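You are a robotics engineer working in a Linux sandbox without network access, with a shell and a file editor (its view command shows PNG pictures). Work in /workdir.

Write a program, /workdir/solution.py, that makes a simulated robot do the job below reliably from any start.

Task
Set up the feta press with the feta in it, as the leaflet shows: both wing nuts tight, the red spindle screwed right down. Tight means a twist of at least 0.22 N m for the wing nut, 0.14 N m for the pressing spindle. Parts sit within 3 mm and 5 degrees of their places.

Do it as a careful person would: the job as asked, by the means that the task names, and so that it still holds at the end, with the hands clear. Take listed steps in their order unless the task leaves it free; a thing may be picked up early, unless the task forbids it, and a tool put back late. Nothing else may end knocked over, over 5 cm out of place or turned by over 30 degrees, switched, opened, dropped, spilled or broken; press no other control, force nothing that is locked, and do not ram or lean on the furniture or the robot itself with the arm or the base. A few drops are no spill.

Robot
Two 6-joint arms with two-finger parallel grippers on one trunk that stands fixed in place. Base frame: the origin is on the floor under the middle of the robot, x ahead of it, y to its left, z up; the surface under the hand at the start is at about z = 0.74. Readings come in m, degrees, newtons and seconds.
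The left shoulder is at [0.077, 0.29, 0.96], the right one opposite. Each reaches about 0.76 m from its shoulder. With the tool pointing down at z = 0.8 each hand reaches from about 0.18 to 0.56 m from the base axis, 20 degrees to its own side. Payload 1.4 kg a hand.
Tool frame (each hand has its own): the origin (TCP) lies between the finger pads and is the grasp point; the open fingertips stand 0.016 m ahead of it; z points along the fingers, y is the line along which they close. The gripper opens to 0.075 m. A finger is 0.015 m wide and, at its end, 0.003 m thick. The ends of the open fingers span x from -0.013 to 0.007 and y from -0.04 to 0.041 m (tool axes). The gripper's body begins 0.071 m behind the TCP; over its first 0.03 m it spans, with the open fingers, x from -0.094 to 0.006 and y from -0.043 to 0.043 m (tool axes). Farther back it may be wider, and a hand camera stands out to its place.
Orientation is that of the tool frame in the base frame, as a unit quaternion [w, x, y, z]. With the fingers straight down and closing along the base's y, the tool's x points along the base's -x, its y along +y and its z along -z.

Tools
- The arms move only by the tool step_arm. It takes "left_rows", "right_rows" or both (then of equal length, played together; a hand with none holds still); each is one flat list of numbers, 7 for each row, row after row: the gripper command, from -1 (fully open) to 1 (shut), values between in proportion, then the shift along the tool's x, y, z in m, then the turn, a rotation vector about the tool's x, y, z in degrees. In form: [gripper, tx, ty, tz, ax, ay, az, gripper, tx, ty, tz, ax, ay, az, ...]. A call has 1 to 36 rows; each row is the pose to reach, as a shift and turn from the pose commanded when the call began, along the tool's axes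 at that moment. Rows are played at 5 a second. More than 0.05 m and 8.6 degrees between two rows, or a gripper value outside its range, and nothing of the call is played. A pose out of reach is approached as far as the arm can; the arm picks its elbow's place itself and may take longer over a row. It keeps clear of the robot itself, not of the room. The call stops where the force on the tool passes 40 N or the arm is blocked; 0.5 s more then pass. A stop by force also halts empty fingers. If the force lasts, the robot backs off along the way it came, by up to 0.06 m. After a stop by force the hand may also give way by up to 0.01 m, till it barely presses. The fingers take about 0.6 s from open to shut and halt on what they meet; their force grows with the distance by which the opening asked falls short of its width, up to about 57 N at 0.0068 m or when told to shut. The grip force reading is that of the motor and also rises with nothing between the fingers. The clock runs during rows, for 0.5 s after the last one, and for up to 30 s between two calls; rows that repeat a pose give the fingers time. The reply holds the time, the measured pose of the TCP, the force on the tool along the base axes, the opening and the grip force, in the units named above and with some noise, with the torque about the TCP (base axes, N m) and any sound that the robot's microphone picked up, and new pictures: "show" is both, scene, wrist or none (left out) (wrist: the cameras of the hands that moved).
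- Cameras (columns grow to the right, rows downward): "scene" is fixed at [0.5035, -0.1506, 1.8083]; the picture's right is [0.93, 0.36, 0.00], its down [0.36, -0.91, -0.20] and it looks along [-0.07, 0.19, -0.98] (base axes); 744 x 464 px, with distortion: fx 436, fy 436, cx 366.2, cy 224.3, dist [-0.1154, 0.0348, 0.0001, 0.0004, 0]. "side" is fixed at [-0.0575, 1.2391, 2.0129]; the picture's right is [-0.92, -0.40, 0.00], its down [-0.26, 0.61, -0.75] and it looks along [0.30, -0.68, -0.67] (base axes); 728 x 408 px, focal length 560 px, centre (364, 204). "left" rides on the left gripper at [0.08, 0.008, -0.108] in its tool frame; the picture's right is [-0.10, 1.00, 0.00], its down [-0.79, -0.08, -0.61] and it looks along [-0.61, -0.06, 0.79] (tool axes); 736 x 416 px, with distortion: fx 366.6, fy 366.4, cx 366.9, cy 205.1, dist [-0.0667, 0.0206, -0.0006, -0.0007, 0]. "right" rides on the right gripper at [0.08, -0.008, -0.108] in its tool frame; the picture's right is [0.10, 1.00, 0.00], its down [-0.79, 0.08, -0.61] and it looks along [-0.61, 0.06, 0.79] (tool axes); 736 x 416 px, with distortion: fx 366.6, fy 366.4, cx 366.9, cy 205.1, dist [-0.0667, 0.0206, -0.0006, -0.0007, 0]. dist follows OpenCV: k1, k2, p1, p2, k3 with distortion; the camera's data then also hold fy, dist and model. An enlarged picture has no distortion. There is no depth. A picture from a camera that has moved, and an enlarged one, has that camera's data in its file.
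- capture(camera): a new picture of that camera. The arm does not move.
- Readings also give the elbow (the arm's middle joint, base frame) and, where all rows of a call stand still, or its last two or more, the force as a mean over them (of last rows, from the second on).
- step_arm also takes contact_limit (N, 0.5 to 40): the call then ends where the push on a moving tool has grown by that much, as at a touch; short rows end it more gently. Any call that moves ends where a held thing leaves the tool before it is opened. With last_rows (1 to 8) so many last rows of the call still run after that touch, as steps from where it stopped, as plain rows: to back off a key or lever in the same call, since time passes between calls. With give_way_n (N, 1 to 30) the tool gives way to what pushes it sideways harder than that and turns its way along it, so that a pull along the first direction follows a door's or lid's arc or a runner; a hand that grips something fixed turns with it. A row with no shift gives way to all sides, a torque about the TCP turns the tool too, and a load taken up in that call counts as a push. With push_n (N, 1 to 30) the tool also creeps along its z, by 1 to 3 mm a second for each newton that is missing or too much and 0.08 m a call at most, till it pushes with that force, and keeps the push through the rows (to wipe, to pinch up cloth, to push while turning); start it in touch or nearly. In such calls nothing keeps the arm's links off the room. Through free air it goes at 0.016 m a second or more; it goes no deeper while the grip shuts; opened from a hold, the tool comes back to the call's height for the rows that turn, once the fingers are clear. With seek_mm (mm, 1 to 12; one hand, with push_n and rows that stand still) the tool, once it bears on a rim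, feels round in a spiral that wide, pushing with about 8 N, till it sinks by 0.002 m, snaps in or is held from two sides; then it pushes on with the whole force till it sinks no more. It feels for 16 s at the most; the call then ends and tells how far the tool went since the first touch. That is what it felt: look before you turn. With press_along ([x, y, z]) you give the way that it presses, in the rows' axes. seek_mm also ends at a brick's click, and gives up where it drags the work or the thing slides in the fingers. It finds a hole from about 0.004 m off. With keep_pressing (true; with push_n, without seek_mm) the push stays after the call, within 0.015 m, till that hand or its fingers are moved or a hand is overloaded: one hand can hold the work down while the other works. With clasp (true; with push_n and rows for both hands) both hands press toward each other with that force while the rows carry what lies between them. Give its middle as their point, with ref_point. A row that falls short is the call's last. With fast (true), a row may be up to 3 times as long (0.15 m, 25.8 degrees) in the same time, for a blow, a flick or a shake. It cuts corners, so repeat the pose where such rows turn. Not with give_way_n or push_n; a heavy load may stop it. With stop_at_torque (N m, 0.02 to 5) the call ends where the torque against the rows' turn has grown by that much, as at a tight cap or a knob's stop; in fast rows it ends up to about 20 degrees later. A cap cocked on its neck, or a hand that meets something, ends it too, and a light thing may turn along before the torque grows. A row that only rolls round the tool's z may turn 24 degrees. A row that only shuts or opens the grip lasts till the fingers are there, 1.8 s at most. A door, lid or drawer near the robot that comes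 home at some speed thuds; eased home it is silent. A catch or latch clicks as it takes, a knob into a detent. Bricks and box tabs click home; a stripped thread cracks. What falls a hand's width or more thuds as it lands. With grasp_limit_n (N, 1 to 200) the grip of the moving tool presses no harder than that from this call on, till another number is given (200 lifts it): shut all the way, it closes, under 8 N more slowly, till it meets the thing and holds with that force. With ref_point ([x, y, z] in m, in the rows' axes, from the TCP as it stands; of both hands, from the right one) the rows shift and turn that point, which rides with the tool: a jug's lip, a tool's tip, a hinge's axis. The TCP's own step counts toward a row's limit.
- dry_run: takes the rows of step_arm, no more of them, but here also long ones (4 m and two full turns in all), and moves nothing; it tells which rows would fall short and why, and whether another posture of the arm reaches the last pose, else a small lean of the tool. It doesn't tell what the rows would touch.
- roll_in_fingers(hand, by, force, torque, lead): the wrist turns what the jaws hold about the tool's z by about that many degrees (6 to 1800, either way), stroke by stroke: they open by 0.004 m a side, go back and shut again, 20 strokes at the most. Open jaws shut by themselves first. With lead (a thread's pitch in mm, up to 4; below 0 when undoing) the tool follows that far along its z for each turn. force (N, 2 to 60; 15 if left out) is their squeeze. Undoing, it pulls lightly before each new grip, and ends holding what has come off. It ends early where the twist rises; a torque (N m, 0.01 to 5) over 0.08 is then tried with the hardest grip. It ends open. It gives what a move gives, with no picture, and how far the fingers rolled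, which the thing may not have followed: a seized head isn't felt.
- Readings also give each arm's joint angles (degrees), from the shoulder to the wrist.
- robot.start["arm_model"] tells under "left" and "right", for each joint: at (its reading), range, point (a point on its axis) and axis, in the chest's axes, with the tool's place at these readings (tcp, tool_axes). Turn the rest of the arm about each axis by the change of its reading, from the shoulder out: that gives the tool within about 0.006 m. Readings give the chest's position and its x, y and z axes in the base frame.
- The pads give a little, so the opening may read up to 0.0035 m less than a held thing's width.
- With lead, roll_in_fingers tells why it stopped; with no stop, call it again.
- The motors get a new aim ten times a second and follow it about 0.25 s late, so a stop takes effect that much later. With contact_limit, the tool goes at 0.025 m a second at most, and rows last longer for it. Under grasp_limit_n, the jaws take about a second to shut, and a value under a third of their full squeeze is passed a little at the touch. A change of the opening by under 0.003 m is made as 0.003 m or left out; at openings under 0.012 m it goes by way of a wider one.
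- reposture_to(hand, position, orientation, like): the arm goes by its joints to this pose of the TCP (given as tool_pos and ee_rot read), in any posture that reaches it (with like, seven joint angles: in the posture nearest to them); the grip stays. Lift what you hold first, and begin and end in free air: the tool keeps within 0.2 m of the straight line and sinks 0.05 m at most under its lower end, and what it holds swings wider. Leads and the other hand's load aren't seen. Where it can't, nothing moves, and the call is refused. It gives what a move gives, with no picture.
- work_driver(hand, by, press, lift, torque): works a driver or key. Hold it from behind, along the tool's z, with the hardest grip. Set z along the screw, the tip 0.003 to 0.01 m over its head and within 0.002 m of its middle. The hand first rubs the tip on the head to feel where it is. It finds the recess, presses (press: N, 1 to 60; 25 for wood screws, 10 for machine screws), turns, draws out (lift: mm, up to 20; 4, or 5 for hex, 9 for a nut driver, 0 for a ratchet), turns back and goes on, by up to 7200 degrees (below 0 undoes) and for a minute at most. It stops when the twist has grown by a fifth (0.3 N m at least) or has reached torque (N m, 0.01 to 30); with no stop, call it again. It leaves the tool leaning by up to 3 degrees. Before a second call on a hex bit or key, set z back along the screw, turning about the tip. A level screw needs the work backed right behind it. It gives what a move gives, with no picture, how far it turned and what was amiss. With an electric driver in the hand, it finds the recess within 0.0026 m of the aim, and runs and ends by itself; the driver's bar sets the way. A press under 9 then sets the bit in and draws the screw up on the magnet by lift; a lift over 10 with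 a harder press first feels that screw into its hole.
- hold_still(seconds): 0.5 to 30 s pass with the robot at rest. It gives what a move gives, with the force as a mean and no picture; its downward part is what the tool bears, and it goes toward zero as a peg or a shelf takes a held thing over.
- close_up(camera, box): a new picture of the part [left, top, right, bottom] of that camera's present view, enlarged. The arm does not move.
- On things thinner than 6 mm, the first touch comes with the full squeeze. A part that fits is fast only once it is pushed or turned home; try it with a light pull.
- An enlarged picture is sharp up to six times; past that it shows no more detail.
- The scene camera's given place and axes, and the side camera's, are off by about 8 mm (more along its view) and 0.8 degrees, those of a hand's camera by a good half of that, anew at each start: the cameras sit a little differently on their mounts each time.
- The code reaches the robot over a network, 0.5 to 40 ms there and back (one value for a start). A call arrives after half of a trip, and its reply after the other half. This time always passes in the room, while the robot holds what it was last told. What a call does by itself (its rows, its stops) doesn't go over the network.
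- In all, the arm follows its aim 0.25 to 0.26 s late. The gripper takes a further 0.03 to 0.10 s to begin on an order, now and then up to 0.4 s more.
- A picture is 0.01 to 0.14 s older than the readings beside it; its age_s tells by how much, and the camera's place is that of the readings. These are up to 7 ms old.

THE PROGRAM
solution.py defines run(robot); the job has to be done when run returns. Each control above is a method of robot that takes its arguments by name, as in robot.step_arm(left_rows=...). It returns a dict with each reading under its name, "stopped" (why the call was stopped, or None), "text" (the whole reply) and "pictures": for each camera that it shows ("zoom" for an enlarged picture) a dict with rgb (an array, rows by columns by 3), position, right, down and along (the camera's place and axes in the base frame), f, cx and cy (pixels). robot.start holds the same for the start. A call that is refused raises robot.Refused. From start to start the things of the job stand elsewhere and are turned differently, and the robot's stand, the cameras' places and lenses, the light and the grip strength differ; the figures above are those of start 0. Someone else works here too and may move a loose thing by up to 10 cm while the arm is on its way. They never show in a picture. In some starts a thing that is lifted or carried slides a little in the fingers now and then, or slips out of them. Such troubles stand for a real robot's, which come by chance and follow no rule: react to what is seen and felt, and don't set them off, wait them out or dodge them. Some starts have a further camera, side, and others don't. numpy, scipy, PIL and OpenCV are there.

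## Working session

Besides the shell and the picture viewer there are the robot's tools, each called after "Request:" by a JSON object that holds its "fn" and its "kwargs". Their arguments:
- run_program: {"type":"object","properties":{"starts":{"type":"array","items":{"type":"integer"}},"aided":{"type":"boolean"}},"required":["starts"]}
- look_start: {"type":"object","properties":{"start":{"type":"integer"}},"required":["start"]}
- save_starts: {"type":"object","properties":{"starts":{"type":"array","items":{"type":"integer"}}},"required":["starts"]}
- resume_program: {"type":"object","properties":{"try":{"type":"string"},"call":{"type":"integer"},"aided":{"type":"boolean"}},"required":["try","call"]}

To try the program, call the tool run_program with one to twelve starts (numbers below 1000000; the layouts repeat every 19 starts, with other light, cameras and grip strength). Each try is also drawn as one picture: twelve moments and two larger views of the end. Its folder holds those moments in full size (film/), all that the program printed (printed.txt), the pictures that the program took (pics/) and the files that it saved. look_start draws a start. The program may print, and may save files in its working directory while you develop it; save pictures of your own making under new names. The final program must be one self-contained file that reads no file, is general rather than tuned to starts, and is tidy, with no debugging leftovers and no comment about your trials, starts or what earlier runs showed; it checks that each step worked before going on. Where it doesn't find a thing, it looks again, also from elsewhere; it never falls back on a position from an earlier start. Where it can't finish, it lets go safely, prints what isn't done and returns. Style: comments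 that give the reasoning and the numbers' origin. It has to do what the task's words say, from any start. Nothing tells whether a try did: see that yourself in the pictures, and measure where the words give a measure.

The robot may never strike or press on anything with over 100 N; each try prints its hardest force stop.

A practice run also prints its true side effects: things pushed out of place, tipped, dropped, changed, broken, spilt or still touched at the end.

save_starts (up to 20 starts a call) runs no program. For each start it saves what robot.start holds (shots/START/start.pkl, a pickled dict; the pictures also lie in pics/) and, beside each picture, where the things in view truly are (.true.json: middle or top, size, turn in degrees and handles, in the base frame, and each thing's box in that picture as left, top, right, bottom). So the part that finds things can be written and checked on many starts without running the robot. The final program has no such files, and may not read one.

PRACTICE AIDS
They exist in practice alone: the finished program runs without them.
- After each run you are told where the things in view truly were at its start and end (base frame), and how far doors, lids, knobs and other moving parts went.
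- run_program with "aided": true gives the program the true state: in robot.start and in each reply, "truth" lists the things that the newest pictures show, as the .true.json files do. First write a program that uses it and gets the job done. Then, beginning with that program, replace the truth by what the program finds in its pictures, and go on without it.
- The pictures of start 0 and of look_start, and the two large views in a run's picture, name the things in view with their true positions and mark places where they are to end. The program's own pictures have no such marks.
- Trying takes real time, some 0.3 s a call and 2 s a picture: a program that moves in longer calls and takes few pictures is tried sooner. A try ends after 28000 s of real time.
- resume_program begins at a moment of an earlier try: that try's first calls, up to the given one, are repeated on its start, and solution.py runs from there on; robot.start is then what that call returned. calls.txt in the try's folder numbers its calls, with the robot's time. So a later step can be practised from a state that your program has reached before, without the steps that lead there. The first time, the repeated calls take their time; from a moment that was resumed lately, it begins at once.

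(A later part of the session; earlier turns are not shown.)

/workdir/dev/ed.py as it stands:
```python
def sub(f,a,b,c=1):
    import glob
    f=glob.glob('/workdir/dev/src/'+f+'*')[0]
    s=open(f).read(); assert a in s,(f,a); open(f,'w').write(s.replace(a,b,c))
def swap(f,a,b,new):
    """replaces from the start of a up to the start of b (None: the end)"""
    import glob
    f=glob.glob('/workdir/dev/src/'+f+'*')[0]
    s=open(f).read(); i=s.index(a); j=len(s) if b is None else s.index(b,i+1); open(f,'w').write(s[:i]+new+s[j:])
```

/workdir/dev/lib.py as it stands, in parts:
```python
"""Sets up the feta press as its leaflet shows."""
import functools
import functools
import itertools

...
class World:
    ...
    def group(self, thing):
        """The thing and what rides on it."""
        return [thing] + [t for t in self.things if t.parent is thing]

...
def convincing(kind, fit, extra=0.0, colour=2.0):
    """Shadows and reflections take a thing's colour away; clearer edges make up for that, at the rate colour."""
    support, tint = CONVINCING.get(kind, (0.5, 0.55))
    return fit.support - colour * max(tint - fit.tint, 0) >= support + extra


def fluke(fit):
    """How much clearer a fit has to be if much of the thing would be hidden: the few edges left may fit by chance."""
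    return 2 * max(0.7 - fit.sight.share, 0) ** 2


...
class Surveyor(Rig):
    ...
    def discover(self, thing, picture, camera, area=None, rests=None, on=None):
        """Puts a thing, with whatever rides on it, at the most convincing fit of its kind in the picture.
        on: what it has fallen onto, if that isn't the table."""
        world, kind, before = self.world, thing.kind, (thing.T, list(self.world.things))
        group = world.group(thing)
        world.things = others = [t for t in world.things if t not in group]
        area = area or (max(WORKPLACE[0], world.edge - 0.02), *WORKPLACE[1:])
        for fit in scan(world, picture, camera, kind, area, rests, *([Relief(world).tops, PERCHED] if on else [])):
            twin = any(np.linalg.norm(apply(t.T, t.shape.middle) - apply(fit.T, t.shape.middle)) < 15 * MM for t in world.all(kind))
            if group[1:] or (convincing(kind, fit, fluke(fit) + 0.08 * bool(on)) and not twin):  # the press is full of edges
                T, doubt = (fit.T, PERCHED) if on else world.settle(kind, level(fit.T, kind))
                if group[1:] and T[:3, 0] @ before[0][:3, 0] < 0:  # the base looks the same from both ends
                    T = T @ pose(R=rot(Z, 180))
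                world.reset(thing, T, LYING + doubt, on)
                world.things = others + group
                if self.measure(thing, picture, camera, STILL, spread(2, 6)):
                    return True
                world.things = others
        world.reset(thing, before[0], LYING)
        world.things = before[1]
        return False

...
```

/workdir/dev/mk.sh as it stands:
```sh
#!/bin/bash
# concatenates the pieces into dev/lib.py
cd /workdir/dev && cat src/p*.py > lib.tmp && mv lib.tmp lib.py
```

```bash
cd /workdir/dev; export PYTHONPATH=.:$PYTHONPATH; cat > /tmp/e.py <<'E'
from ed import *
sub('p70','''            if group[1:] or (convincing(kind, fit, fluke(fit) + 0.08 * bool(on)) and not twin):  # the press is full of edges
''','''            tricky = bool(on) or kind == "feta"  # the press is full of edges, and the table has the feta's colour
            if group[1:] or (convincing(kind, fit, fluke(fit) + 0.09 * tricky) and not twin):
''')
sub('p00','import functools\nimport functools\n','import functools\n')
E
python3 /tmp/e.py; ./mk.sh; python3 -c "import dv"; cat ../solution.py
```

```text
import sys; sys.path.insert(0,'/workdir/dev')
import dv
def run(robot): dv.main(robot)
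```

Request:
{"fn": "run_program", "kwargs": {"starts": [93,94,95,96,98,100,101,105,107,110], "aided": true}}

```text
start 93: the program ran to its end; ended at 860 s after 558 calls; force stops 0; side effects: none; picture: runs/038_start93/film.png
truly, at the start (base frame, m): press base middle [0.45, 0.025, 0.807], turned -94.0 degrees; drip tray middle [0.559, 0.322, 0.761], turned -76.0 degrees; drain plate middle [0.395, 0.268, 0.766], turned 89.0 degrees; cheese mould middle [0.256, 0.385, 0.779], turned -123.0 degrees; feta block middle [0.268, -0.234, 0.772], turned 82.0 degrees; pressing plate middle [0.409, -0.195, 0.767], turned 20.0 degrees; cross bar middle [0.547, -0.243, 0.769], turned -87.0 degrees; spacer tube middle [0.349, 0.377, 0.795], turned -91.0 degrees; spacer tube middle [0.449, 0.376, 0.795], turned -91.0 degrees; wing nut middle [0.385, -0.346, 0.76], turned 51.0 degrees; wing nut middle [0.354, -0.293, 0.76], turned 31.0 degrees; pressing spindle middle [0.471, -0.317, 0.783], turned -87.0 degrees; green prep board middle [0.427, -0.25, 0.757], turned -87.0 degrees; white prep board middle [0.398, 0.282, 0.753], turned -91.0 degrees
truly, at the end (base frame, m): press base middle [0.45, 0.025, 0.807], turned -94.0 degrees; drip tray middle [0.449, 0.025, 0.773], turned -95.0 degrees; drain plate middle [0.449, 0.025, 0.782], turned 86.0 degrees; cheese mould middle [0.449, 0.025, 0.801], turned 85.0 degrees; feta block middle [0.448, 0.026, 0.794], turned 86.0 degrees; pressing plate middle [0.45, 0.024, 0.829], turned 85.0 degrees; cross bar middle [0.45, 0.025, 0.857], turned -94.0 degrees; spacer tube middle [0.443, -0.063, 0.807], turned 179.0 degrees; spacer tube middle [0.456, 0.112, 0.807], turned 150.0 degrees;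 wing nut middle [0.387, -0.344, 0.76], turned 51.0 degrees; wing nut middle [0.356, -0.292, 0.76], turned 31.0 degrees; pressing spindle middle [0.471, -0.317, 0.783], turned -87.0 degrees
GAVE UP ('nut', 1) the nut lies otherwise than planned
real 1936 cpu 299 rss 241 ['37:tray has slipped', "196:drain doesn't go down into its place", '226:mould has slipped', '349:plate lies otherwise than planned', '515:nut lies otherwise than planned', '518:nut lies otherwise than planned', '521:nut lies otherwise than planned', '524:nut lies otherwise than planned', '527:nut lies otherwise than planned', '530:nut lies otherwise than planned', '533:nut lies otherwise than planned', '536:nut lies otherwise than planned', '539:nut lies otherwise than planned', '542:nut lies otherwise than planned', '545:nut lies otherwise than planned', '548:nut lies otherwise than planned', '551:nut lies otherwise than planned', '554:nut lies otherwise than planned']

start 94: the program ran to its end; ended at 1597 s after 1046 calls; force stops 0; side effects: none; picture: runs/038_start94/film.png
truly, at the start (base frame, m): press base middle [0.409, -0.007, 0.807], turned 2.0 degrees; drip tray middle [0.473, 0.206, 0.761], turned -97.0 degrees; drain plate middle [0.336, 0.253, 0.766], turned 118.0 degrees; cheese mould middle [0.536, 0.344, 0.776], turned 164.0 degrees; feta block middle [0.409, -0.228, 0.772], turned -95.0 degrees; pressing plate middle [0.251, -0.199, 0.767], turned 109.0 degrees; cross bar middle [0.489, -0.285, 0.769], turned -95.0 degrees; spacer tube middle [0.328, 0.354, 0.795], turned -97.0 degrees; spacer tube middle [0.427, 0.342, 0.795], turned -97.0 degrees; wing nut middle [0.304, -0.301, 0.76], turned 9.0 degrees; wing nut middle [0.241, -0.311, 0.76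], turned 42.0 degrees; pressing spindle middle [0.411, -0.396, 0.773], turned 133.0 degrees; green prep board middle [0.37, -0.275, 0.757], turned -95.0 degrees; white prep board middle [0.366, 0.254, 0.753], turned -97.0 degrees; red lead middle [0.506, -0.56, 0.743]; feta press leaflet middle [0.675, 0.028, 0.873], turned -91.0 degrees
truly, at the end (base frame, m): press base middle [0.299, -0.021, 0.807], turned -7.0 degrees; drip tray middle [0.298, -0.021, 0.773], turned -7.0 degrees; drain plate middle [0.299, -0.021, 0.782], turned 173.0 degrees; cheese mould middle [0.298, -0.022, 0.801], turned 173.0 degrees; feta block middle [0.299, -0.023, 0.794], turned -7.0 degrees; pressing plate middle [0.299, -0.023, 0.829], turned 174.0 degrees; cross bar middle [0.299, -0.022, 0.857], turned 173.0 degrees; spacer tube middle [0.212, -0.011, 0.807], turned -100.0 degrees; spacer tube middle [0.386, -0.032, 0.807], turned -134.0 degrees; wing nut middle [0.212, -0.011, 0.875], turned 151.0 degrees; wing nut middle [0.386, -0.032, 0.875], turned -104.0 degrees; pressing spindle middle [0.299, -0.022, 0.876], turned 58.0 degrees
DONE real 3794 cpu 253 rss 360 ['346:nut lies otherwise than planned', '366:fingers missed nut', '383:nut has slipped', "600:nut isn't where it was", "856:spindle isn't where it was"]

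start 95: the program ran to its end; ended at 1597 s after 1044 calls; force stops 0; side effects: none; picture: runs/038_start95/film.png
truly, at the start (base frame, m): press base middle [0.544, 0.073, 0.807], turned 174.0 degrees; drip tray middle [0.62, 0.324, 0.761], turned -80.0 degrees; drain plate middle [0.5, 0.304, 0.766], turned -80.0 degrees; cheese mould middle [0.36, 0.324, 0.779], turned 87.0 degrees; feta block middle [0.544, -0.147, 0.772], turned -89.0 degrees; pressing plate middle [0.381, -0.139, 0.767], turned 13.0 degrees; cross bar middle [0.63, -0.196, 0.769], turned -89.0 degrees; spacer tube middle [0.439, 0.425, 0.795], turned -80.0 degrees; spacer tube middle [0.538, 0.442, 0.795], turned -80.0 degrees; wing nut middle [0.472, -0.279, 0.76], turned 38.0 degrees; wing nut middle [0.408, -0.292, 0.76], turned 7.0 degrees; pressing spindle middle [0.571, -0.251, 0.783], turned -123.0 degrees; white prep board middle [0.504, 0.34, 0.753], turned -80.0 degrees; green prep board middle [0.51, -0.197, 0.757], turned -89.0 degrees
truly, at the end (base frame, m): press base middle [0.384, 0.124, 0.807], turned 170.0 degrees; drip tray middle [0.385, 0.125, 0.773], turned 170.0 degrees; drain plate middle [0.386, 0.124, 0.782], turned -10.0 degrees; cheese mould middle [0.387, 0.125, 0.801], turned 170.0 degrees; feta block middle [0.387, 0.126, 0.794], turned -11.0 degrees; pressing plate middle [0.389, 0.125, 0.829], turned 170.0 degrees; cross bar middle [0.384, 0.125, 0.857], turned 170.0 degrees; spacer tube middle [0.47, 0.108, 0.807], turned -93.0 degrees; spacer tube middle [0.298, 0.14, 0.807], turned -105.0 degrees; wing nut middle [0.47, 0.108, 0.875], turned -129.0 degrees; wing nut middle [0.297, 0.14, 0.875], turned 55.0 degrees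; pressing spindle middle [0.384, 0.125, 0.876], turned 52.0 degrees
DONE real 3621 cpu 277 rss 321 ['58:tray lies otherwise than planned', '371:bar lies otherwise than planned', '447:nut has slipped', '609:nut lies otherwise than planned', '654:nut has slipped', '691:nut has slipped', "894:spindle can't be brought to its place from"]

start 96: the program ran to its end; ended at 1736 s after 1227 calls; force stops 0; side effects: none; picture: runs/038_start96/film.png
truly, at the start (base frame, m): press base middle [0.513, 0.056, 0.807], turned -3.0 degrees; drip tray middle [0.626, 0.288, 0.761], turned -73.0 degrees; drain plate middle [0.486, 0.323, 0.766], turned -90.0 degrees; cheese mould middle [0.358, 0.337, 0.779], turned 115.0 degrees; feta block middle [0.57, -0.147, 0.772], turned -92.0 degrees; pressing plate middle [0.445, -0.123, 0.767], turned 102.0 degrees; cross bar middle [0.654, -0.2, 0.769], turned -92.0 degrees; spacer tube middle [0.446, 0.453, 0.795], turned -90.0 degrees; spacer tube middle [0.546, 0.453, 0.795], turned -90.0 degrees; wing nut middle [0.487, -0.293, 0.76], turned 158.0 degrees; wing nut middle [0.393, -0.272, 0.76], turned -96.0 degrees; pressing spindle middle [0.572, -0.267, 0.783], turned -92.0 degrees; green prep board middle [0.534, -0.196, 0.757], turned -92.0 degrees; white prep board middle [0.496, 0.358, 0.753], turned -90.0 degrees
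truly, at the end (base frame, m): press base middle [0.413, 0.105, 0.807], turned 37.0 degrees; drip tray middle [0.414, 0.105, 0.773], turned 37.0 degrees; drain plate middle [0.413, 0.105, 0.782], turned 37.0 degrees; cheese mould middle [0.413, 0.105, 0.801], turned 37.0 degrees; feta block middle [0.415, 0.106, 0.794], turned -143.0 degrees; pressing plate middle [0.412, 0.105, 0.829], turned -143.0 degrees; cross bar middle [0.413, 0.104, 0.857], turned 37.0 degrees; spacer tube middle [0.483, 0.158, 0.807], turned -86.0 degrees; spacer tube middle [0.343, 0.053, 0.807], turned -146.0 degrees; wing nut middle [0.343, 0.052, 0.875], turned 79.0 degrees; wing nut middle [0.483, 0.158, 0.875], turned 11.0 degrees; pressing spindle middle [0.413, 0.104, 0.876], turned -35.0 degrees
DONE real 3778 cpu 237 rss 296 ['83:tray sits 2.4 mm aside, -0.5 mm high and 1', '379:nut lies otherwise than planned', '578:nut lies otherwise than planned', '839:nut is -0 mm from down and not tight', '888:nut lies otherwise than planned', '908:fingers missed nut', "911:nut isn't where it was"]

start 98: the program ran to its end; ended at 1314 s after 851 calls; force stops 0; side effects: none; picture: runs/038_start98/film.png
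truly, at the start (base frame, m): press base middle [0.449, 0.161, 0.807], turned 47.0 degrees; drip tray middle [0.581, 0.439, 0.761], turned -87.0 degrees; drain plate middle [0.459, 0.434, 0.766], turned -87.0 degrees; cheese mould middle [0.338, 0.4, 0.779], turned 49.0 degrees; feta block middle [0.45, -0.046, 0.772], turned -165.0 degrees; pressing plate middle [0.298, -0.089, 0.767], turned -105.0 degrees; cross bar middle [0.565, -0.126, 0.769], turned -84.0 degrees; spacer tube middle [0.413, 0.562, 0.795], turned -87.0 degrees; spacer tube middle [0.513, 0.566, 0.795], turned -87.0 degrees; wing nut middle [0.42, -0.195, 0.76], turned -154.0 degrees; wing nut middle [0.328, -0.179, 0.76], turned 18.0 degrees; pressing spindle middle [0.492, -0.204, 0.783], turned -84.0 degrees; green prep board middle [0.445, -0.139, 0.757], turned -84.0 degrees; white prep board middle [0.467, 0.469, 0.753], turned -87.0 degrees
truly, at the end (base frame, m): press base middle [0.425, 0.153, 0.807], turned 56.0 degrees; drip tray middle [0.424, 0.154, 0.773], turned 57.0 degrees; drain plate middle [0.426, 0.154, 0.782], turned 56.0 degrees; cheese mould middle [0.427, 0.154, 0.801], turned -123.0 degrees; feta block middle [0.425, 0.154, 0.794], turned -123.0 degrees; pressing plate middle [0.427, 0.154, 0.829], turned 57.0 degrees; cross bar middle [0.424, 0.154, 0.857], turned -123.0 degrees; spacer tube middle [0.473, 0.227, 0.807], turned 91.0 degrees; wing nut middle [0.376, 0.08, 0.875], turned -165.0 degrees; wing nut middle [0.473, 0.227, 0.875], turned -134.0 degrees; pressing spindle middle [0.424, 0.154, 0.876], turned 17.0 degrees; white prep board middle [0.467, 0.469, 0.753], turned -87.0 degrees
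DONE real 3072 cpu 175 rss 260 ['52:tray lies otherwise than planned', '383:nut lies otherwise than planned', '565:nut lies otherwise than planned']

start 100: the program ran to its end; ended at 1263 s after 823 calls; force stops 0; side effects: none; picture: runs/038_start100/film.png
truly, at the start (base frame, m): press base middle [0.426, 0.118, 0.807], turned 19.0 degrees; drip tray middle [0.519, 0.356, 0.761], turned -92.0 degrees; drain plate middle [0.397, 0.36, 0.766], turned -92.0 degrees; cheese mould middle [0.272, 0.354, 0.779], turned 162.0 degrees; feta block middle [0.446, -0.085, 0.772], turned 99.0 degrees; pressing plate middle [0.327, -0.036, 0.765], turned -18.0 degrees; cross bar middle [0.544, -0.184, 0.769], turned -94.0 degrees; spacer tube middle [0.361, 0.492, 0.795], turned -92.0 degrees; spacer tube middle [0.461, 0.488, 0.795], turned -92.0 degrees; wing nut middle [0.38, -0.244, 0.763], turned -94.0 degrees; wing nut middle [0.29, -0.236, 0.76], turned 161.0 degrees; pressing spindle middle [0.46, -0.249, 0.783], turned -94.0 degrees; green prep board middle [0.424, -0.177, 0.757], turned -94.0 degrees; white prep board middle [0.408, 0.395, 0.753], turned -92.0 degrees; feta press leaflet middle [0.712, 0.226, 0.873], turned -86.0 degrees; red lead middle [0.556, -0.41, 0.743]
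truly, at the end (base frame, m): press base middle [0.376, 0.111, 0.807], turned 7.0 degrees; drip tray middle [0.376, 0.111, 0.773], turned -173.0 degrees; drain plate middle [0.375, 0.11, 0.782], turned -173.0 degrees; cheese mould middle [0.375, 0.109, 0.801], turned -173.0 degrees; feta block middle [0.376, 0.109, 0.794], turned 8.0 degrees; pressing plate middle [0.374, 0.109, 0.829], turned 7.0 degrees; cross bar middle [0.376, 0.111, 0.857], turned -173.0 degrees; spacer tube middle [0.463, 0.122, 0.807], turned -117.0 degrees; spacer tube middle [0.289, 0.101, 0.807], turned -18.0 degrees; wing nut middle [0.289, 0.101, 0.875], turned -95.0 degrees; wing nut middle [0.463, 0.122, 0.875], turned -142.0 degrees; pressing spindle middle [0.376, 0.111, 0.876], turned -80.0 degrees; white prep board middle [0.408, 0.395, 0.753], turned -92.0 degrees
DONE real 3054 cpu 158 rss 263 ['354:nut lies otherwise than planned', '381:nut has slipped']

start 101: the program ran to its end; ended at 1500 s after 962 calls; force stops 0; side effects: none; picture: runs/038_start101/film.png
truly, at the start (base frame, m): press base middle [0.555, 0.138, 0.807], turned -179.0 degrees; drip tray middle [0.643, 0.363, 0.761], turned -90.0 degrees; drain plate middle [0.515, 0.304, 0.766], turned -96.0 degrees; cheese mould middle [0.378, 0.426, 0.779], turned 104.0 degrees; feta block middle [0.538, -0.104, 0.772], turned -89.0 degrees; pressing plate middle [0.399, -0.047, 0.767], turned -65.0 degrees; cross bar middle [0.624, -0.153, 0.769], turned -89.0 degrees; spacer tube middle [0.482, 0.493, 0.795], turned -90.0 degrees; spacer tube middle [0.582, 0.493, 0.795], turned -90.0 degrees; wing nut middle [0.452, -0.169, 0.76], turned 138.0 degrees; wing nut middle [0.435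, -0.249, 0.76], turned -88.0 degrees; pressing spindle middle [0.545, -0.224, 0.783], turned -89.0 degrees; white prep board middle [0.531, 0.398, 0.753], turned -90.0 degrees; green prep board middle [0.504, -0.155, 0.757], turned -89.0 degrees; red lead middle [0.656, -0.41, 0.743]
truly, at the end (base frame, m): press base middle [0.392, 0.152, 0.807], turned 175.0 degrees; drip tray middle [0.392, 0.153, 0.773], turned -5.0 degrees; drain plate middle [0.391, 0.153, 0.782], turned 175.0 degrees; cheese mould middle [0.392, 0.153, 0.801], turned -6.0 degrees; feta block middle [0.392, 0.154, 0.794], turned 175.0 degrees; pressing plate middle [0.392, 0.154, 0.829], turned 174.0 degrees; cross bar middle [0.392, 0.152, 0.857], turned -5.0 degrees; spacer tube middle [0.304, 0.161, 0.807], turned 88.0 degrees; spacer tube middle [0.48, 0.145, 0.807], turned -63.0 degrees; wing nut middle [0.48, 0.144, 0.875], turned -106.0 degrees; wing nut middle [0.305, 0.161, 0.875], turned -77.0 degrees; pressing spindle middle [0.392, 0.152, 0.876], turned -17.0 degrees
DONE real 3388 cpu 222 rss 261 ['434:nut lies otherwise than planned', '651:nut lies otherwise than planned']

start 105: the program ran to its end; ended at 2197 s after 1354 calls; force stops 0; side effects: fp spindle on the floor; picture: runs/038_start105/film.png
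truly, at the start (base frame, m): press base middle [0.499, 0.029, 0.807], turned -7.0 degrees; drip tray middle [0.566, 0.244, 0.761], turned -100.0 degrees; drain plate middle [0.445, 0.265, 0.766], turned -100.0 degrees; cheese mould middle [0.319, 0.203, 0.779], turned -84.0 degrees; feta block middle [0.495, -0.195, 0.772], turned -81.0 degrees; pressing plate middle [0.37, -0.187, 0.767], turned -50.0 degrees; cross bar middle [0.587, -0.231, 0.769], turned -81.0 degrees; spacer tube middle [0.428, 0.399, 0.795], turned -100.0 degrees; spacer tube middle [0.526, 0.383, 0.795], turned -100.0 degrees; wing nut middle [0.422, -0.353, 0.76], turned 121.0 degrees; wing nut middle [0.397, -0.305, 0.76], turned 14.0 degrees; pressing spindle middle [0.49, -0.314, 0.773], turned 7.0 degrees; white prep board middle [0.461, 0.298, 0.753], turned -100.0 degrees; green prep board middle [0.468, -0.25, 0.757], turned -81.0 degrees
truly, at the end (base frame, m): press base middle [0.35, 0.076, 0.807], turned 4.0 degrees; drip tray middle [0.349, 0.076, 0.773], turned -176.0 degrees; drain plate middle [0.349, 0.076, 0.782], turned 5.0 degrees; cheese mould middle [0.349, 0.075, 0.801], turned 6.0 degrees; feta block middle [0.35, 0.074, 0.794], turned 5.0 degrees; pressing plate middle [0.35, 0.075, 0.829], turned 5.0 degrees; cross bar middle [0.35, 0.076, 0.857], turned 4.0 degrees; spacer tube middle [0.438, 0.083, 0.807], turned -3.0 degrees; spacer tube middle [0.262, 0.069, 0.807], turned 27.0 degrees; wing nut middle [0.438, 0.083, 0.875], turned -143.0 degrees; wing nut middle [0.262, 0.069, 0.875], turned 76.0 degrees
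GAVE UP ('spindle', 0) the spindle isn't where it was
real 4698 cpu 502 rss 304 ['337:nut lies otherwise than planned', '359:nut has slipped', '391:nut has slipped', '543:nut lies otherwise than planned', '792:nut is 0 mm from down and not tight', '832:nut lies otherwise than planned', "1102:spindle isn't where it was", "1142:spindle isn't where it was", "1157:spindle isn't where it was", "1172:spindle isn't where it was", "1187:spindle isn't where it was", "1202:spindle isn't where it was", "1217:spindle isn't where it was", "1230:spindle isn't where it was", "1245:spindle isn't where it was", "1260:spindle isn't where it was", "1273:spindle isn't where it was", "1288:spindle isn't where it was", "1303:spindle isn't where it was", "1338:spindle isn't to be found"]

start 107: the program ran to its end; ended at 1317 s after 865 calls; force stops 0; side effects: none; picture: runs/038_start107/film.png
truly, at the start (base frame, m): press base middle [0.466, 0.125, 0.807], turned -4.0 degrees; drip tray middle [0.638, 0.373, 0.759], turned -149.0 degrees; drain plate middle [0.447, 0.3, 0.766], turned -90.0 degrees; cheese mould middle [0.309, 0.275, 0.779], turned 11.0 degrees; feta block middle [0.297, -0.223, 0.767], turned 92.0 degrees; pressing plate middle [0.36, -0.083, 0.765], turned -84.0 degrees; cross bar middle [0.601, -0.206, 0.769], turned -86.0 degrees; spacer tube middle [0.407, 0.43, 0.795], turned -90.0 degrees; spacer tube middle [0.507, 0.43, 0.795], turned -90.0 degrees; wing nut middle [0.417, -0.196, 0.76], turned 175.0 degrees; wing nut middle [0.396, -0.237, 0.76], turned 11.0 degrees; pressing spindle middle [0.507, -0.248, 0.773], turned -72.0 degrees; green prep board middle [0.481, -0.214, 0.757], turned -86.0 degrees; white prep board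 middle [0.457, 0.335, 0.753], turned -90.0 degrees
truly, at the end (base frame, m): press base middle [0.358, 0.128, 0.807], turned -13.0 degrees; drip tray middle [0.357, 0.127, 0.773], turned 167.0 degrees; drain plate middle [0.357, 0.128, 0.782], turned 167.0 degrees; cheese mould middle [0.357, 0.127, 0.801], turned -12.0 degrees; feta block middle [0.354, 0.126, 0.794], turned 168.0 degrees; pressing plate middle [0.357, 0.126, 0.829], turned -12.0 degrees; cross bar middle [0.358, 0.128, 0.857], turned -13.0 degrees; spacer tube middle [0.444, 0.108, 0.807], turned -99.0 degrees; spacer tube middle [0.273, 0.147, 0.807], turned -133.0 degrees; wing nut middle [0.272, 0.147, 0.875], turned -172.0 degrees; wing nut middle [0.444, 0.108, 0.875], turned 159.0 degrees; pressing spindle middle [0.358, 0.128, 0.876], turned 125.0 degrees
DONE real 2908 cpu 168 rss 240 ['355:nut lies otherwise than planned', '548:nut lies otherwise than planned']

start 110: the program ran to its end; ended at 1349 s after 859 calls; force stops 0; side effects: none; picture: runs/038_start110/film.png
truly, at the start (base frame, m): press base middle [0.392, 0.158, 0.807], turned 164.0 degrees; drip tray middle [0.562, 0.464, 0.761], turned -87.0 degrees; drain plate middle [0.437, 0.381, 0.766], turned -101.0 degrees; cheese mould middle [0.3, 0.508, 0.779], turned -78.0 degrees; feta block middle [0.443, -0.06, 0.772], turned -90.0 degrees; pressing plate middle [0.305, -0.006, 0.767], turned -149.0 degrees; cross bar middle [0.528, -0.11, 0.769], turned -90.0 degrees; spacer tube middle [0.361, 0.53, 0.795], turned -85.0 degrees; spacer tube middle [0.461, 0.539, 0.795], turned -85.0 degrees; wing nut middle [0.368, -0.179, 0.763], turned -90.0 degrees; wing nut middle [0.277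, -0.147, 0.76], turned -134.0 degrees; pressing spindle middle [0.448, -0.18, 0.783], turned -90.0 degrees; green prep board middle [0.408, -0.11, 0.757], turned -90.0 degrees; white prep board middle [0.419, 0.44, 0.753], turned -85.0 degrees; feta press leaflet middle [0.734, 0.228, 0.873], turned -88.0 degrees
truly, at the end (base frame, m): press base middle [0.395, 0.16, 0.807], turned 161.0 degrees; drip tray middle [0.395, 0.161, 0.773], turned 161.0 degrees; drain plate middle [0.395, 0.16, 0.782], turned 161.0 degrees; cheese mould middle [0.395, 0.159, 0.801], turned 161.0 degrees; feta block middle [0.393, 0.16, 0.794], turned -19.0 degrees; pressing plate middle [0.396, 0.159, 0.829], turned 161.0 degrees; cross bar middle [0.396, 0.16, 0.857], turned -19.0 degrees; spacer tube middle [0.313, 0.189, 0.807], turned 80.0 degrees; spacer tube middle [0.478, 0.13, 0.807], turned 156.0 degrees; wing nut middle [0.478, 0.131, 0.875], turned -179.0 degrees; wing nut middle [0.312, 0.188, 0.875], turned -165.0 degrees; pressing spindle middle [0.396, 0.16, 0.876], turned -17.0 degrees; white prep board middle [0.419, 0.44, 0.753], turned -85.0 degrees
DONE real 3250 cpu 201 rss 280 ['119:feta has slipped', '261:tube has slipped', '358:nut lies otherwise than planned', '573:fingers missed nut', '576:nut lies otherwise than planned']
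```

```bash
cd /workdir; cat /tmp/st.py; python3 /tmp/st.py 038
```

```text
import re,glob,sys
for r in sorted(glob.glob('/workdir/runs/%s_*'%sys.argv[1])):
    L=open(r+'/log.txt').read().split('\n'); print(r[-11:]); aim=''; kind=''; n=0
    for l in L:
        m=re.search(r'>> stack (\w+)',l)
        if m: kind=m.group(1); n=0
        if ' aim ' in l: aim=re.search(r'aim +(\[[^]]*\] stray [\d.]+)',l).group(1); n+=1
        if 'EST' in l and kind in('tray','drain','mould','feta','plate'): est=' '.join('%s(%s,%s)'%(a,b,c) for a,b,c in re.findall(r'(\w+)\[([-\d.]+), ([-\d.]+)',l))
        if 'TRU' in l and kind in('tray','drain','mould','feta','plate'): print('  %-5s n%d'%(kind,n),re.sub(' +',' ',aim),'| E',est,'| T',' '.join('%s(%s,%s)'%(a[0],b,c) for a,b,c in re.findall(r'(\w+)\[([-\d.]+), ([-\d.]+)',l)) if kind=='plate' else '')
38_start100
  tray  n7 [-0.3 0.2 1.2 -0.1 0.1 0.1] stray 0.5 | E tra(-0.4,-0.9) | T 
  drain n5 [ 0.9 0. 1.6 -0.3 -0.3 0. ] stray 0.9 | E dra(0.6,0.0) tra(-0.3,-0.4) | T 
  mould n4 [ 1. 0.1 0.9 -0.2 -0.1 -0. ] stray 1.0 | E dra(0.5,-0.1) mou(0.4,0.2) tra(0.1,-0.3) | T 
  feta  n13 [ 1.2 -0.2 33.8 -0.4 0.4 0.2] stray 1.6 | E dra(0.5,-0.2) mou(0.7,0.1) tra(-1.1,-0.7) fet(0.0,-1.8) | T 
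  plate n4 [ 0.5 -0.4 22.5 -0. 0. 0. ] stray 0.7 | E dra(0.5,-0.2) mou(-0.0,0.4) pla(-0.6,1.0) tra(-0.1,-0.1) fet(0.7,0.1) | T t(-0.3,-1.0) d(0.0,0.0) m(-1.0,0.3) f(1.0,-0.3) p(-1.6,1.5)
38_start101
  tray  n9 [-0.5 0.9 0.6 0.2 -0.2 0.2] stray 1.4 | E tra(-0.4,0.3) | T 
  drain n7 [-0.1 0.5 -0.5 0.1 -0.2 -0.1] stray 0.5 | E dra(-0.4,0.6) tra(0.2,1.0) | T 
  mould n4 [-0.1 -0.4 3.7 -0.1 -0.2 0.2] stray 0.6 | E dra(-0.4,0.7) mou(0.2,0.1) tra(-0.3,1.1) | T 
  feta  n16 [ 2. 1.4 33.9 0.2 0. -0.2] stray 2.7 | E dra(-0.3,1.0) mou(-0.2,-0.2) tra(-0.2,1.2) fet(0.9,2.3) | T 
  plate n2 [ 0.2 0.6 21.6 -0. 0.2 -0. ] stray 0.7 | E dra(-1.6,1.5) mou(-1.6,0.7) pla(-2.7,1.9) tra(0.0,0.7) fet(-0.2,-0.2) | T t(0.0,-1.0) d(1.0,-1.0) m(2.0,-0.9) f(0.0,-1.0) p(3.1,-1.9)
  plate n4 [-0.7 0.2 0.7 0. 0.2 -0.4] stray 1.1 | E dra(-1.3,1.9) mou(-0.0,0.1) pla(2.8,0.2) tra(-0.4,1.1) fet(-0.2,-0.2) | T t(0.0,-1.0) d(1.0,-1.0) m(0.0,0.0) f(0.0,-1.0) p(1.0,-1.0)
38_start105
  tray  n7 [ 0.1 -0.4 1.8 0.1 0.9 -0.3] stray 1.0 | E tra(0.4,-0.4) | T 
  drain n4 [-0.1 0.4 1.1 -0. -0.1 0.2] stray 0.6 | E dra(0.6,-0.5) tra(-0.8,0.0) | T 
  mould n4 [ 0.7 -0.2 3.6 0.2 0.4 0. ] stray 1.2 | E dra(0.1,-0.4) mou(-0.5,0.0) tra(-0.3,-0.3) | T 
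  feta  n6 [ 1.6 -1.2 33.4 -0. -0.1 -0.1] stray 2.1 | E dra(0.1,-0.5) mou(-0.4,0.0) tra(-0.3,-0.3) fet(-0.4,2.4) | T 
  plate n5 [ 0.4 0.4 21.5 -0.1 -0. 0.2] stray 0.7 | E dra(0.6,2.6) mou(-0.4,0.2) pla(-0.4,0.1) tra(0.3,-0.2) fet(-0.4,0.0) | T t(0.0,0.0) d(-1.0,0.1) m(0.0,0.0) f(0.9,-1.1) p(1.0,-0.1)
38_start107
  tray  n5 [-0.6 -0.3 -0.1 -0.1 0.1 0.4] stray 1.1 | E tra(0.0,0.5) | T 
  drain n5 [-0.5 -0.1 1.9 -0.2 -0.2 -0.1] stray 0.6 | E dra(-1.2,0.5) tra(-0.8,0.3) | T 
  mould n4 [-0.2 0.5 -0.2 0.1 0.3 0.1] stray 0.7 | E dra(-0.7,0.3) mou(-0.0,0.8) tra(-0.8,-0.0) | T 
  feta  n6 [-2.7 -2.3 37.2 -0.5 0.4 -0.3] stray 3.8 | E dra(2.6,3.1) mou(-0.8,-0.3) tra(0.7,0.0) fet(-1.3,-2.0) | T 
  plate n4 [-0.1 0.1 21.5 -0.2 -0. 0.2] stray 0.3 | E dra(2.9,0.8) mou(-0.8,-0.3) pla(-0.2,-0.3) tra(-0.7,0.1) fet(-0.8,-0.3) | T t(-1.0,-0.1) d(-1.0,-0.1) m(-0.9,-1.1) f(-2.7,-2.4) p(0.3,-2.0)
38_start110
  tray  n5 [-0.4 0.7 0. 0.1 0.3 -0.2] stray 1.0 | E tra(1.1,-0.8) | T 
  drain n3 [ 0.6 -0.2 1.3 0.4 -0.3 0.2] stray 0.8 | E dra(0.1,0.1) tra(0.7,-0.7) | T 
  mould n4 [ 0.9 0. 1.1 -0.1 -0.1 -0.1] stray 0.9 | E dra(-0.3,-2.6) mou(-0.6,0.9) tra(0.9,-1.1) | T 
  feta  n10 [-0. 1. 34. 0.2 0.4 0.1] stray 1.1 | E dra(0.1,-1.9) mou(-0.4,1.1) tra(0.9,-1.1) fet(1.1,-0.5) | T 
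  plate n2 [ 0.4 -0.2 21.4 0.1 -0.1 -0.1] stray 0.6 | E dra(0.6,-2.3) mou(-0.0,1.1) pla(-0.3,1.6) tra(0.8,-0.4) fet(-0.4,1.1) | T t(1.2,-0.7) d(0.0,0.0) m(-0.3,1.0) f(2.2,-0.4) p(-0.3,1.0)
038_start93
  tray  n7 [ 0.1 0.1 1.8 -0.1 -0.2 0.1] stray 0.2 | E tra(0.8,1.0) | T 
  drain n5 [-0.4 -0.1 1.1 0.2 -0.2 -0.1] stray 0.6 | E dra(0.1,0.2) tra(-5.6,0.4) | T 
  mould n5 [0.1 0.9 0.1 0.2 0.3 0. ] stray 0.9 | E dra(0.1,2.1) tra(-6.0,0.2) mou(0.6,-1.2) | T 
  feta  n18 [-1.2 2.3 35.9 -0.2 -0.3 0.5] stray 3.2 | E dra(-0.6,3.0) fet(4.6,1.6) tra(-6.0,0.2) mou(-0.3,0.7) | T 
  plate n5 [ 0.9 -0.4 24. -0.3 -0.5 0.3] stray 1.3 | E dra(-0.7,3.1) pla(-0.2,-0.0) fet(-0.3,0.7) tra(-6.0,0.2) mou(-1.2,0.5) | T t(0.1,-1.0) d(0.1,-1.0) m(1.1,-0.9) f(-0.9,-2.1) p(1.1,-0.9)
  plate n7 [-0.5 0.4 0.8 -0.1 -0.2 0.1] stray 0.9 | E dra(-0.6,3.0) pla(1.7,0.4) fet(-0.3,0.7) tra(-6.0,0.2) mou(0.3,0.2) | T t(0.1,-1.0) d(0.1,-1.0) m(0.1,-1.0) f(-0.9,-2.1) p(1.0,0.1)
038_start94
  tray  n8 [-1.1 0.1 0.6 -0.1 0. -0.2] stray 1.3 | E tra(-1.3,0.3) | T 
  drain n8 [0.3 0.3 1.9 0.6 0.3 0.1] stray 0.6 | E dra(-0.8,0.4) tra(-1.2,0.3) | T 
  mould n6 [ 0.3 -0.1 2.2 -0.1 0.1 0.1] stray 0.4 | E dra(1.2,0.3) mou(0.5,0.2) tra(-1.2,0.4) | T 
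  feta  n5 [ 0.3 -1.5 33.1 0.1 0.3 -0.1] stray 1.7 | E dra(1.2,0.6) mou(0.4,0.3) tra(-2.3,-0.4) fet(5.7,-1.8) | T 
  plate n3 [ 0.1 0.4 21.5 -0. 0.2 -0.1] stray 0.4 | E dra(-0.6,-1.2) mou(0.3,0.3) pla(0.3,-0.1) tra(-1.1,3.6) fet(0.4,0.3) | T t(-1.1,0.9) d(0.9,1.1) m(1.0,0.1) f(0.1,-1.0) p(1.0,0.1)
038_start95
  tray  n7 [-0.3 -0.1 1.1 0.6 0.7 -0.3] stray 0.8 | E tra(0.4,-0.6) | T 
  drain n5 [ 0.4 0. 2.3 0.1 0.2 -0.1] stray 0.5 | E dra(0.0,-0.1) tra(-0.1,-0.3) | T 
  mould n4 [ 0.2 -0.3 3.9 -0.1 -0.2 0.1] stray 0.5 | E dra(-0.0,-0.1) mou(1.1,-0.3) tra(0.2,-0.3) | T 
  feta  n7 [-0.4 1.4 30.1 0.1 -0.5 -0.2] stray 1.7 | E dra(-0.1,-0.1) mou(1.4,-0.3) tra(1.0,-1.2) fet(-3.2,-0.9) | T 
  plate n5 [-0.5 0.2 21. 0.1 -0.2 0. ] stray 0.6 | E dra(1.5,-3.6) mou(1.9,-0.2) pla(1.7,-0.1) tra(0.7,-2.8) fet(1.4,-0.3) | T t(1.0,0.2) d(0.0,0.0) m(1.0,0.2) f(3.3,-1.4) p(0.0,0.0)
  plate n9 [-3.2 0.5 1.8 0.2 0.3 -0.2] stray 3.4 | E dra(1.1,-3.3) mou(0.6,0.9) pla(-2.8,1.3) tra(0.3,-2.5) fet(1.4,-0.3) | T t(-1.0,-0.2) d(-3.1,0.5) m(-3.3,1.4) f(-3.0,-0.5) p(-4.1,0.3)
038_start96
  tray  n6 [0. 0.8 1.4 0.1 0. 0.1] stray 0.9 | E tra(2.3,0.6) | T 
  tray  n5 [ 0.6 -0.1 1.3 -0.2 -0.4 0. ] stray 0.7 | E tra(-0.3,1.0) | T 
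  drain n5 [0.7 0.5 3.4 0.2 0.2 0.1] stray 1.0 | E dra(-0.3,0.0) tra(-0.7,-0.2) | T 
  mould n4 [ 0.8 -0. 2.8 0.1 -0.1 0.2] stray 1.0 | E dra(0.4,0.2) mou(0.5,0.3) tra(-0.7,-0.0) | T 
  feta  n5 [ 2.2 1.6 34.7 0. -0.4 -0.1] stray 2.7 | E dra(0.2,0.3) mou(-0.1,0.3) tra(-0.7,-0.0) fet(0.2,2.5) | T 
  plate n3 [-0.2 -0.3 21.6 0.1 0.1 -0.2] stray 0.5 | E dra(0.6,2.9) mou(0.3,0.1) pla(0.0,-1.3) tra(-0.6,0.3) fet(-0.1,0.3) | T t(0.8,-0.6) d(0.0,0.0) m(0.0,0.0) f(2.2,-0.5) p(-0.8,0.6)
038_start98
  tray  n7 [-0.6 0.3 0.8 -0.1 0.2 0. ] stray 0.7 | E tra(-0.3,0.5) | T 
  drain n16 [-0.4 -0.5 2.1 -0. 0.5 -0. ] stray 0.7 | E dra(0.8,-0.5) tra(-1.0,1.1) | T 
  mould n4 [0.3 0.6 1.6 0.1 0.1 0.1] stray 0.8 | E dra(0.9,-0.8) mou(1.2,0.1) tra(-1.0,0.8) | T 
  feta  n7 [-0.1 0.6 33. -0. -0. 0.3] stray 0.9 | E dra(1.2,-0.8) mou(1.5,0.1) tra(-0.5,0.8) fet(2.0,-0.1) | T 
  plate n2 [ 0.6 0.7 21.8 -0. -0.3 0. ] stray 0.9 | E dra(1.2,1.7) mou(1.6,-0.2) pla(2.6,-0.6) tra(0.7,0.7) fet(1.5,0.1) | T t(0.3,1.4) d(1.4,-0.3) m(1.4,-0.3) f(0.3,1.4) p(2.2,0.2)
  plate n4 [ 0. -0.5 1.9 0.1 0.1 -0.2] stray 0.8 | E dra(1.4,1.9) mou(1.0,0.1) pla(3.4,-0.1) tra(0.9,1.0) fet(1.5,0.1) | T t(0.3,1.4) d(1.4,-0.3) m(2.2,0.2) f(0.3,1.4) p(2.2,0.2)
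```

```bash
cd /workdir; cat dev/lg; dev/lg 038_start93 505 525 230
```

```text
#!/bin/bash
# lg run from to  : compact view of a log by call number
grep -v "joints allow a turn about the tool's z of: \[[-0-9., ]*\]$" /workdir/runs/$1/log.txt | awk -v a=${2:-0} -v b=${3:-99999} '($1+0>=a && $1+0<=b) || $1 !~ /^[0-9]+$/' | sed -e 's/  */ /g' -e 's/\[ /[/g' -e 's/ \]/]/g' -e 's/ sd \[.*//' | cut -c1-${4:-210}
 505 629.6 step r 2 p [451.1 -5.9 903.] q [39 48 52 65 11 -43] w31.6 g56 F [0.6, 0.2, -0.9] M [-0.04, 0.01, -0.01] 
 506 630.5 step r 2 p [450.8 -6.7 900.1] q [39 48 52 65 11 -44] w31.6 g56 F [0.1, -0.6, -1.3] M [0.01, -0.01, 0.02] 
 506 630.5 steer miss [0.6 -0.6 -0. -0.2 -0.1 0.]
 507 630.5 see base right f366 True [0.81 1.00 n115] [0.81 1.00 n115] d [0.1 -0.7 -0.1 -0.1 0. -0.1]
 507 630.5 see mould right f366 True [0.86 1.00 n67] d [0.1 -0. 0. -0. 0. 0.1]
 507 630.5 see plate right f366 True [0.86 1.00 n47] d [-0.2 0. 0. -0. -0. -0.]
 507 630.5 see tray right f366 True [0.59 0.50 n99] d [-0.1 -0.2 -0.1 -0. 0.1 -0.1]
 507 630.5 see bar right f366 True [0.85 0.86 n231] [0.85 0.86 n231] d [-0. 0. -0. 0. 0. 0.]
 507 630.5 aim [0.6 0.1 30.1 -0.1 -0.1 0.1] stray 0.8 infingers [-0.5 0.1 0.7 -0.3 0.1 -0.]
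 508 632.2 step r 2 {'contact_limit': 4} p [450.2 -7.2 893.9] q [39 49 53 64 11 -43] w31.6 g56 F [-1.4, -1.1, -1.0] M [0.01, 0.03, 0.02] STOP stopped in row 1 (right hand): touch; the commanded pose now lies on the row's line, as 
 509 642.2 step r 2 {'push_n': 4, 'seek_mm': 4, 'press_along': [0.3007993218360011, 0.02646279094874987, 0.9533202445548951]} p [452.3 -4.8 869.1] q [39 49 58 59 11 -43] w31.6 g56 F [0.15, 0.06, 2.79] M [0.01, -0.01, 0.0] STOP sto
 509 642.2 text: the right tool went since the first touch: [0.0011, 0.0031, -0.0236]
 509 642.2 >> release right 
 510 643.1 step r 1 p [452.2 -5. 868.8] q [39 49 58 59 11 -43] w38.4 g0 F [-0.25, -0.03, -0.14] M [0.0, -0.01, -0.02] 
 511 644.1 step r 2 p [451.4 -14.9 905.2] q [38 47 53 66 11 -44] w38.4 g0 F [0.2, -0.3, -0.7] M [0.0, -0.01, -0.01] 
 512 644.1 see mould right f366 True [0.84 0.87 n163] [0.84 0.87 n163] d [0.8 0.4 0.5 -0. -0. -0.]
 512 644.1 see base right f366 True [0.80 1.00 n176] d [-0.1 0.4 -0. 0.1 0.1 -0.]
 512 644.1 see plate right f366 True [0.72 0.97 n97] d [0.2 0.5 -1.1 0.1 -0.1 -0.]
 512 644.1 see tray right f366 True [0.62 0.50 n132] d [0.1 -0. -0.2 -0. -0. 0.]
 512 644.1 see bar right f366 True [0.83 0.86 n269] [0.83 0.86 n269] d [0.8 1. 0.1 -0.3 0. 0.2]
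 512 644.1 EST bar[1.0, -0.7, 111.1, 0.2] dra[0.3, 0.8, 28.0, 0.3] pla[-0.2, 0.5, 73.2, -0.1] tub[87.9, 0.2, 24.4, -30.0] tub[-87.8, 0.1, 24.7, -0.1] fet[-0.3, 0.7, 35.2, 0.0] tra[0.0, 0.3, 24.7, -0.4] mou[0.7, 0.3, 34.2, -0.2]
 512 644.1 TRU tra[0.1, -1.0, 33.0]-1 dra[0.1, -1.0, 42.0]+0 mou[0.1, -1.0, 61.0]-1 fet[-0.9, -2.1, 54.0]+0 pla[1.0, 0.1, 89.0]-1 bar[0.0, 0.0, 117.0]+0 tub[88.3, -0.8, 67.0]-87 tub[-87.2, -0.1, 67.0]+64
 512 644.1 CHECKPOINT nut1 after call 512
 512 644.1 >> start_thread nut 
 512 644.1 leg nut right grasp [0. 12. 16.5] z [0.0, -1.0, -0.0] y [1.0, 0.0, 0.0] via [296.7 24.1 748.5] cpu 11.0
 512 644.1 >> take right nut 
 512 644.1 route rows 34 cpu 0.0
 513 663.0 step r 34 p [391.7 -362.1 849.6] q [-13 25 104 48 1 28] w38.4 g0 F [-0.5, 0.5, 0.3] M [-0.02, 0.03, 0.04] 
 514 663.0 see spindle right f366 True [0.76 0.97 n110] d [-0.2 -1.3 -1.1 -0.3 0.2 0.1]
 514 663.0 see nut right f366 True [0.57 0.94 n136] [0.70 0.95 n133] d [2.5 0.7 -0.2 -5.5 -5.6 2.7]
 515 663.0 see nut right f1427 True [0.76 0.97 n144] d [-0.6 0.1 0.4 -7. 11.9 -2.7]
 515 663.0 !! take the nut lies otherwise than planned
 515 663.0 !! start_thread the nut lies otherwise than planned
 515 663.0 TROUBLE the nut lies otherwise than planned
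 515 663.0 >> recover 
 515 663.0 >> start_thread nut 
 515 663.0 leg nut right grasp [-3.7 11.4 16.5] z [0.31, -0.95, -0.0] y [0.95, 0.31, 0.0] via [314.8 -262.4 760.7] cpu 12.3
 515 663.0 >> take right nut 
 515 663.0 route rows 4 cpu 0.0
 516 677.2 step r 4 p [388.7 -365. 846.3] q [-14 22 110 42 3 27] w38.4 g0 F [0.7, -0.17, 0.14] M [-0.02, -0.01, 0.01] 
 517 677.2 see nut right f366 True [0.69 0.98 n115] [0.69 0.99 n112] d [0.6 -0.8 0.2 -0.1 -0.3 0.]
 518 677.2 see nut right f1425 True [0.77 0.94 n126] d [-0. -0.1 0.2 0. 0.7 -0.2]
 518 677.2 !! take the nut lies otherwise than planned
 518 677.2 !! start_thread the nut lies otherwise than planned
 518 677.2 TROUBLE the nut lies otherwise than planned
 518 677.2 >> recover 
 518 677.2 >> start_thread nut 
 518 677.2 leg nut right grasp [-3.7 11.4 16.5] z [0.31, -0.95, -0.0] y [0.95, 0.31, 0.0] via [357. -270.4 760.7] cpu 11.4
 518 677.2 >> take right nut 
 518 677.2 route rows 4 cpu 0.0
 519 690.3 step r 4 p [389.2 -364.7 847.8] q [-14 22 110 41 3 26] w38.4 g0 F [0.38, -0.06, -0.7] M [0.0, 0.02, -0.02] 
 520 690.3 see nut right f366 True [0.68 0.98 n129] [0.69 0.99 n114] d [0. 0.2 0. -0.4 0.5 -0.1]
 521 690.3 see nut right f1425 True [0.76 0.94 n126] d [-0. -0.1 0.1 0.1 0.3 -0.1]
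 521 690.3 !! take the nut lies otherwise than planned
 521 690.3 !! start_thread the nut lies otherwise than planned
 521 690.3 TROUBLE the nut lies otherwise than planned
 521 690.3 >> recover 
 521 690.3 >> start_thread nut 
 521 690.3 leg nut right grasp [-3.6 11. 13.4] z [0.3, -0.92, 0.26] y [0.95, 0.31, 0.0] via [344.8 -322.1 760.8] cpu 12.3
 521 690.3 >> take right nut 
 521 690.3 route rows 5 cpu 0.0
 522 704.6 step r 5 p [380.5 -356.3 847.] q [-9 10 125 26 -4 30] w38.4 g0 F [0.87, -0.08, -0.29] M [0.01, -0.01, 0.05] 
 523 704.6 see nut right f366 True [0.79 0.95 n113] [0.79 0.97 n112] d [0.3 -1. 0. -0.1 0.1 0.1]
 524 704.6 see nut right f1418 True [0.74 0.85 n124] d [-0.1 -0.1 0.2 -0.1 0.3 -0.1]
 524 704.6 !! take the nut lies otherwise than planned
 524 704.6 !! start_thread the nut lies otherwise than planned
 524 704.6 TROUBLE the nut lies otherwise than planned
 524 704.6 >> recover 
 524 704.6 >> start_thread nut 
 524 704.6 leg nut right grasp [-3.7 11.3 18.1] z [0.31, -0.94, -0.13] y [0.95, 0.31, 0.0] via [398.7 -205.9 760.6] cpu 10.8
 524 704.6 >> take right nut 
 524 704.6 route rows 6 cpu 0.0
 525 717.5 step r 6 p [396.8 -370.2 848.5] q [-16 30 99 52 5 25] w38.4 g0 F [-0.76, 0.58, -0.29] M [0.0, 0.02, 0.03] 
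```

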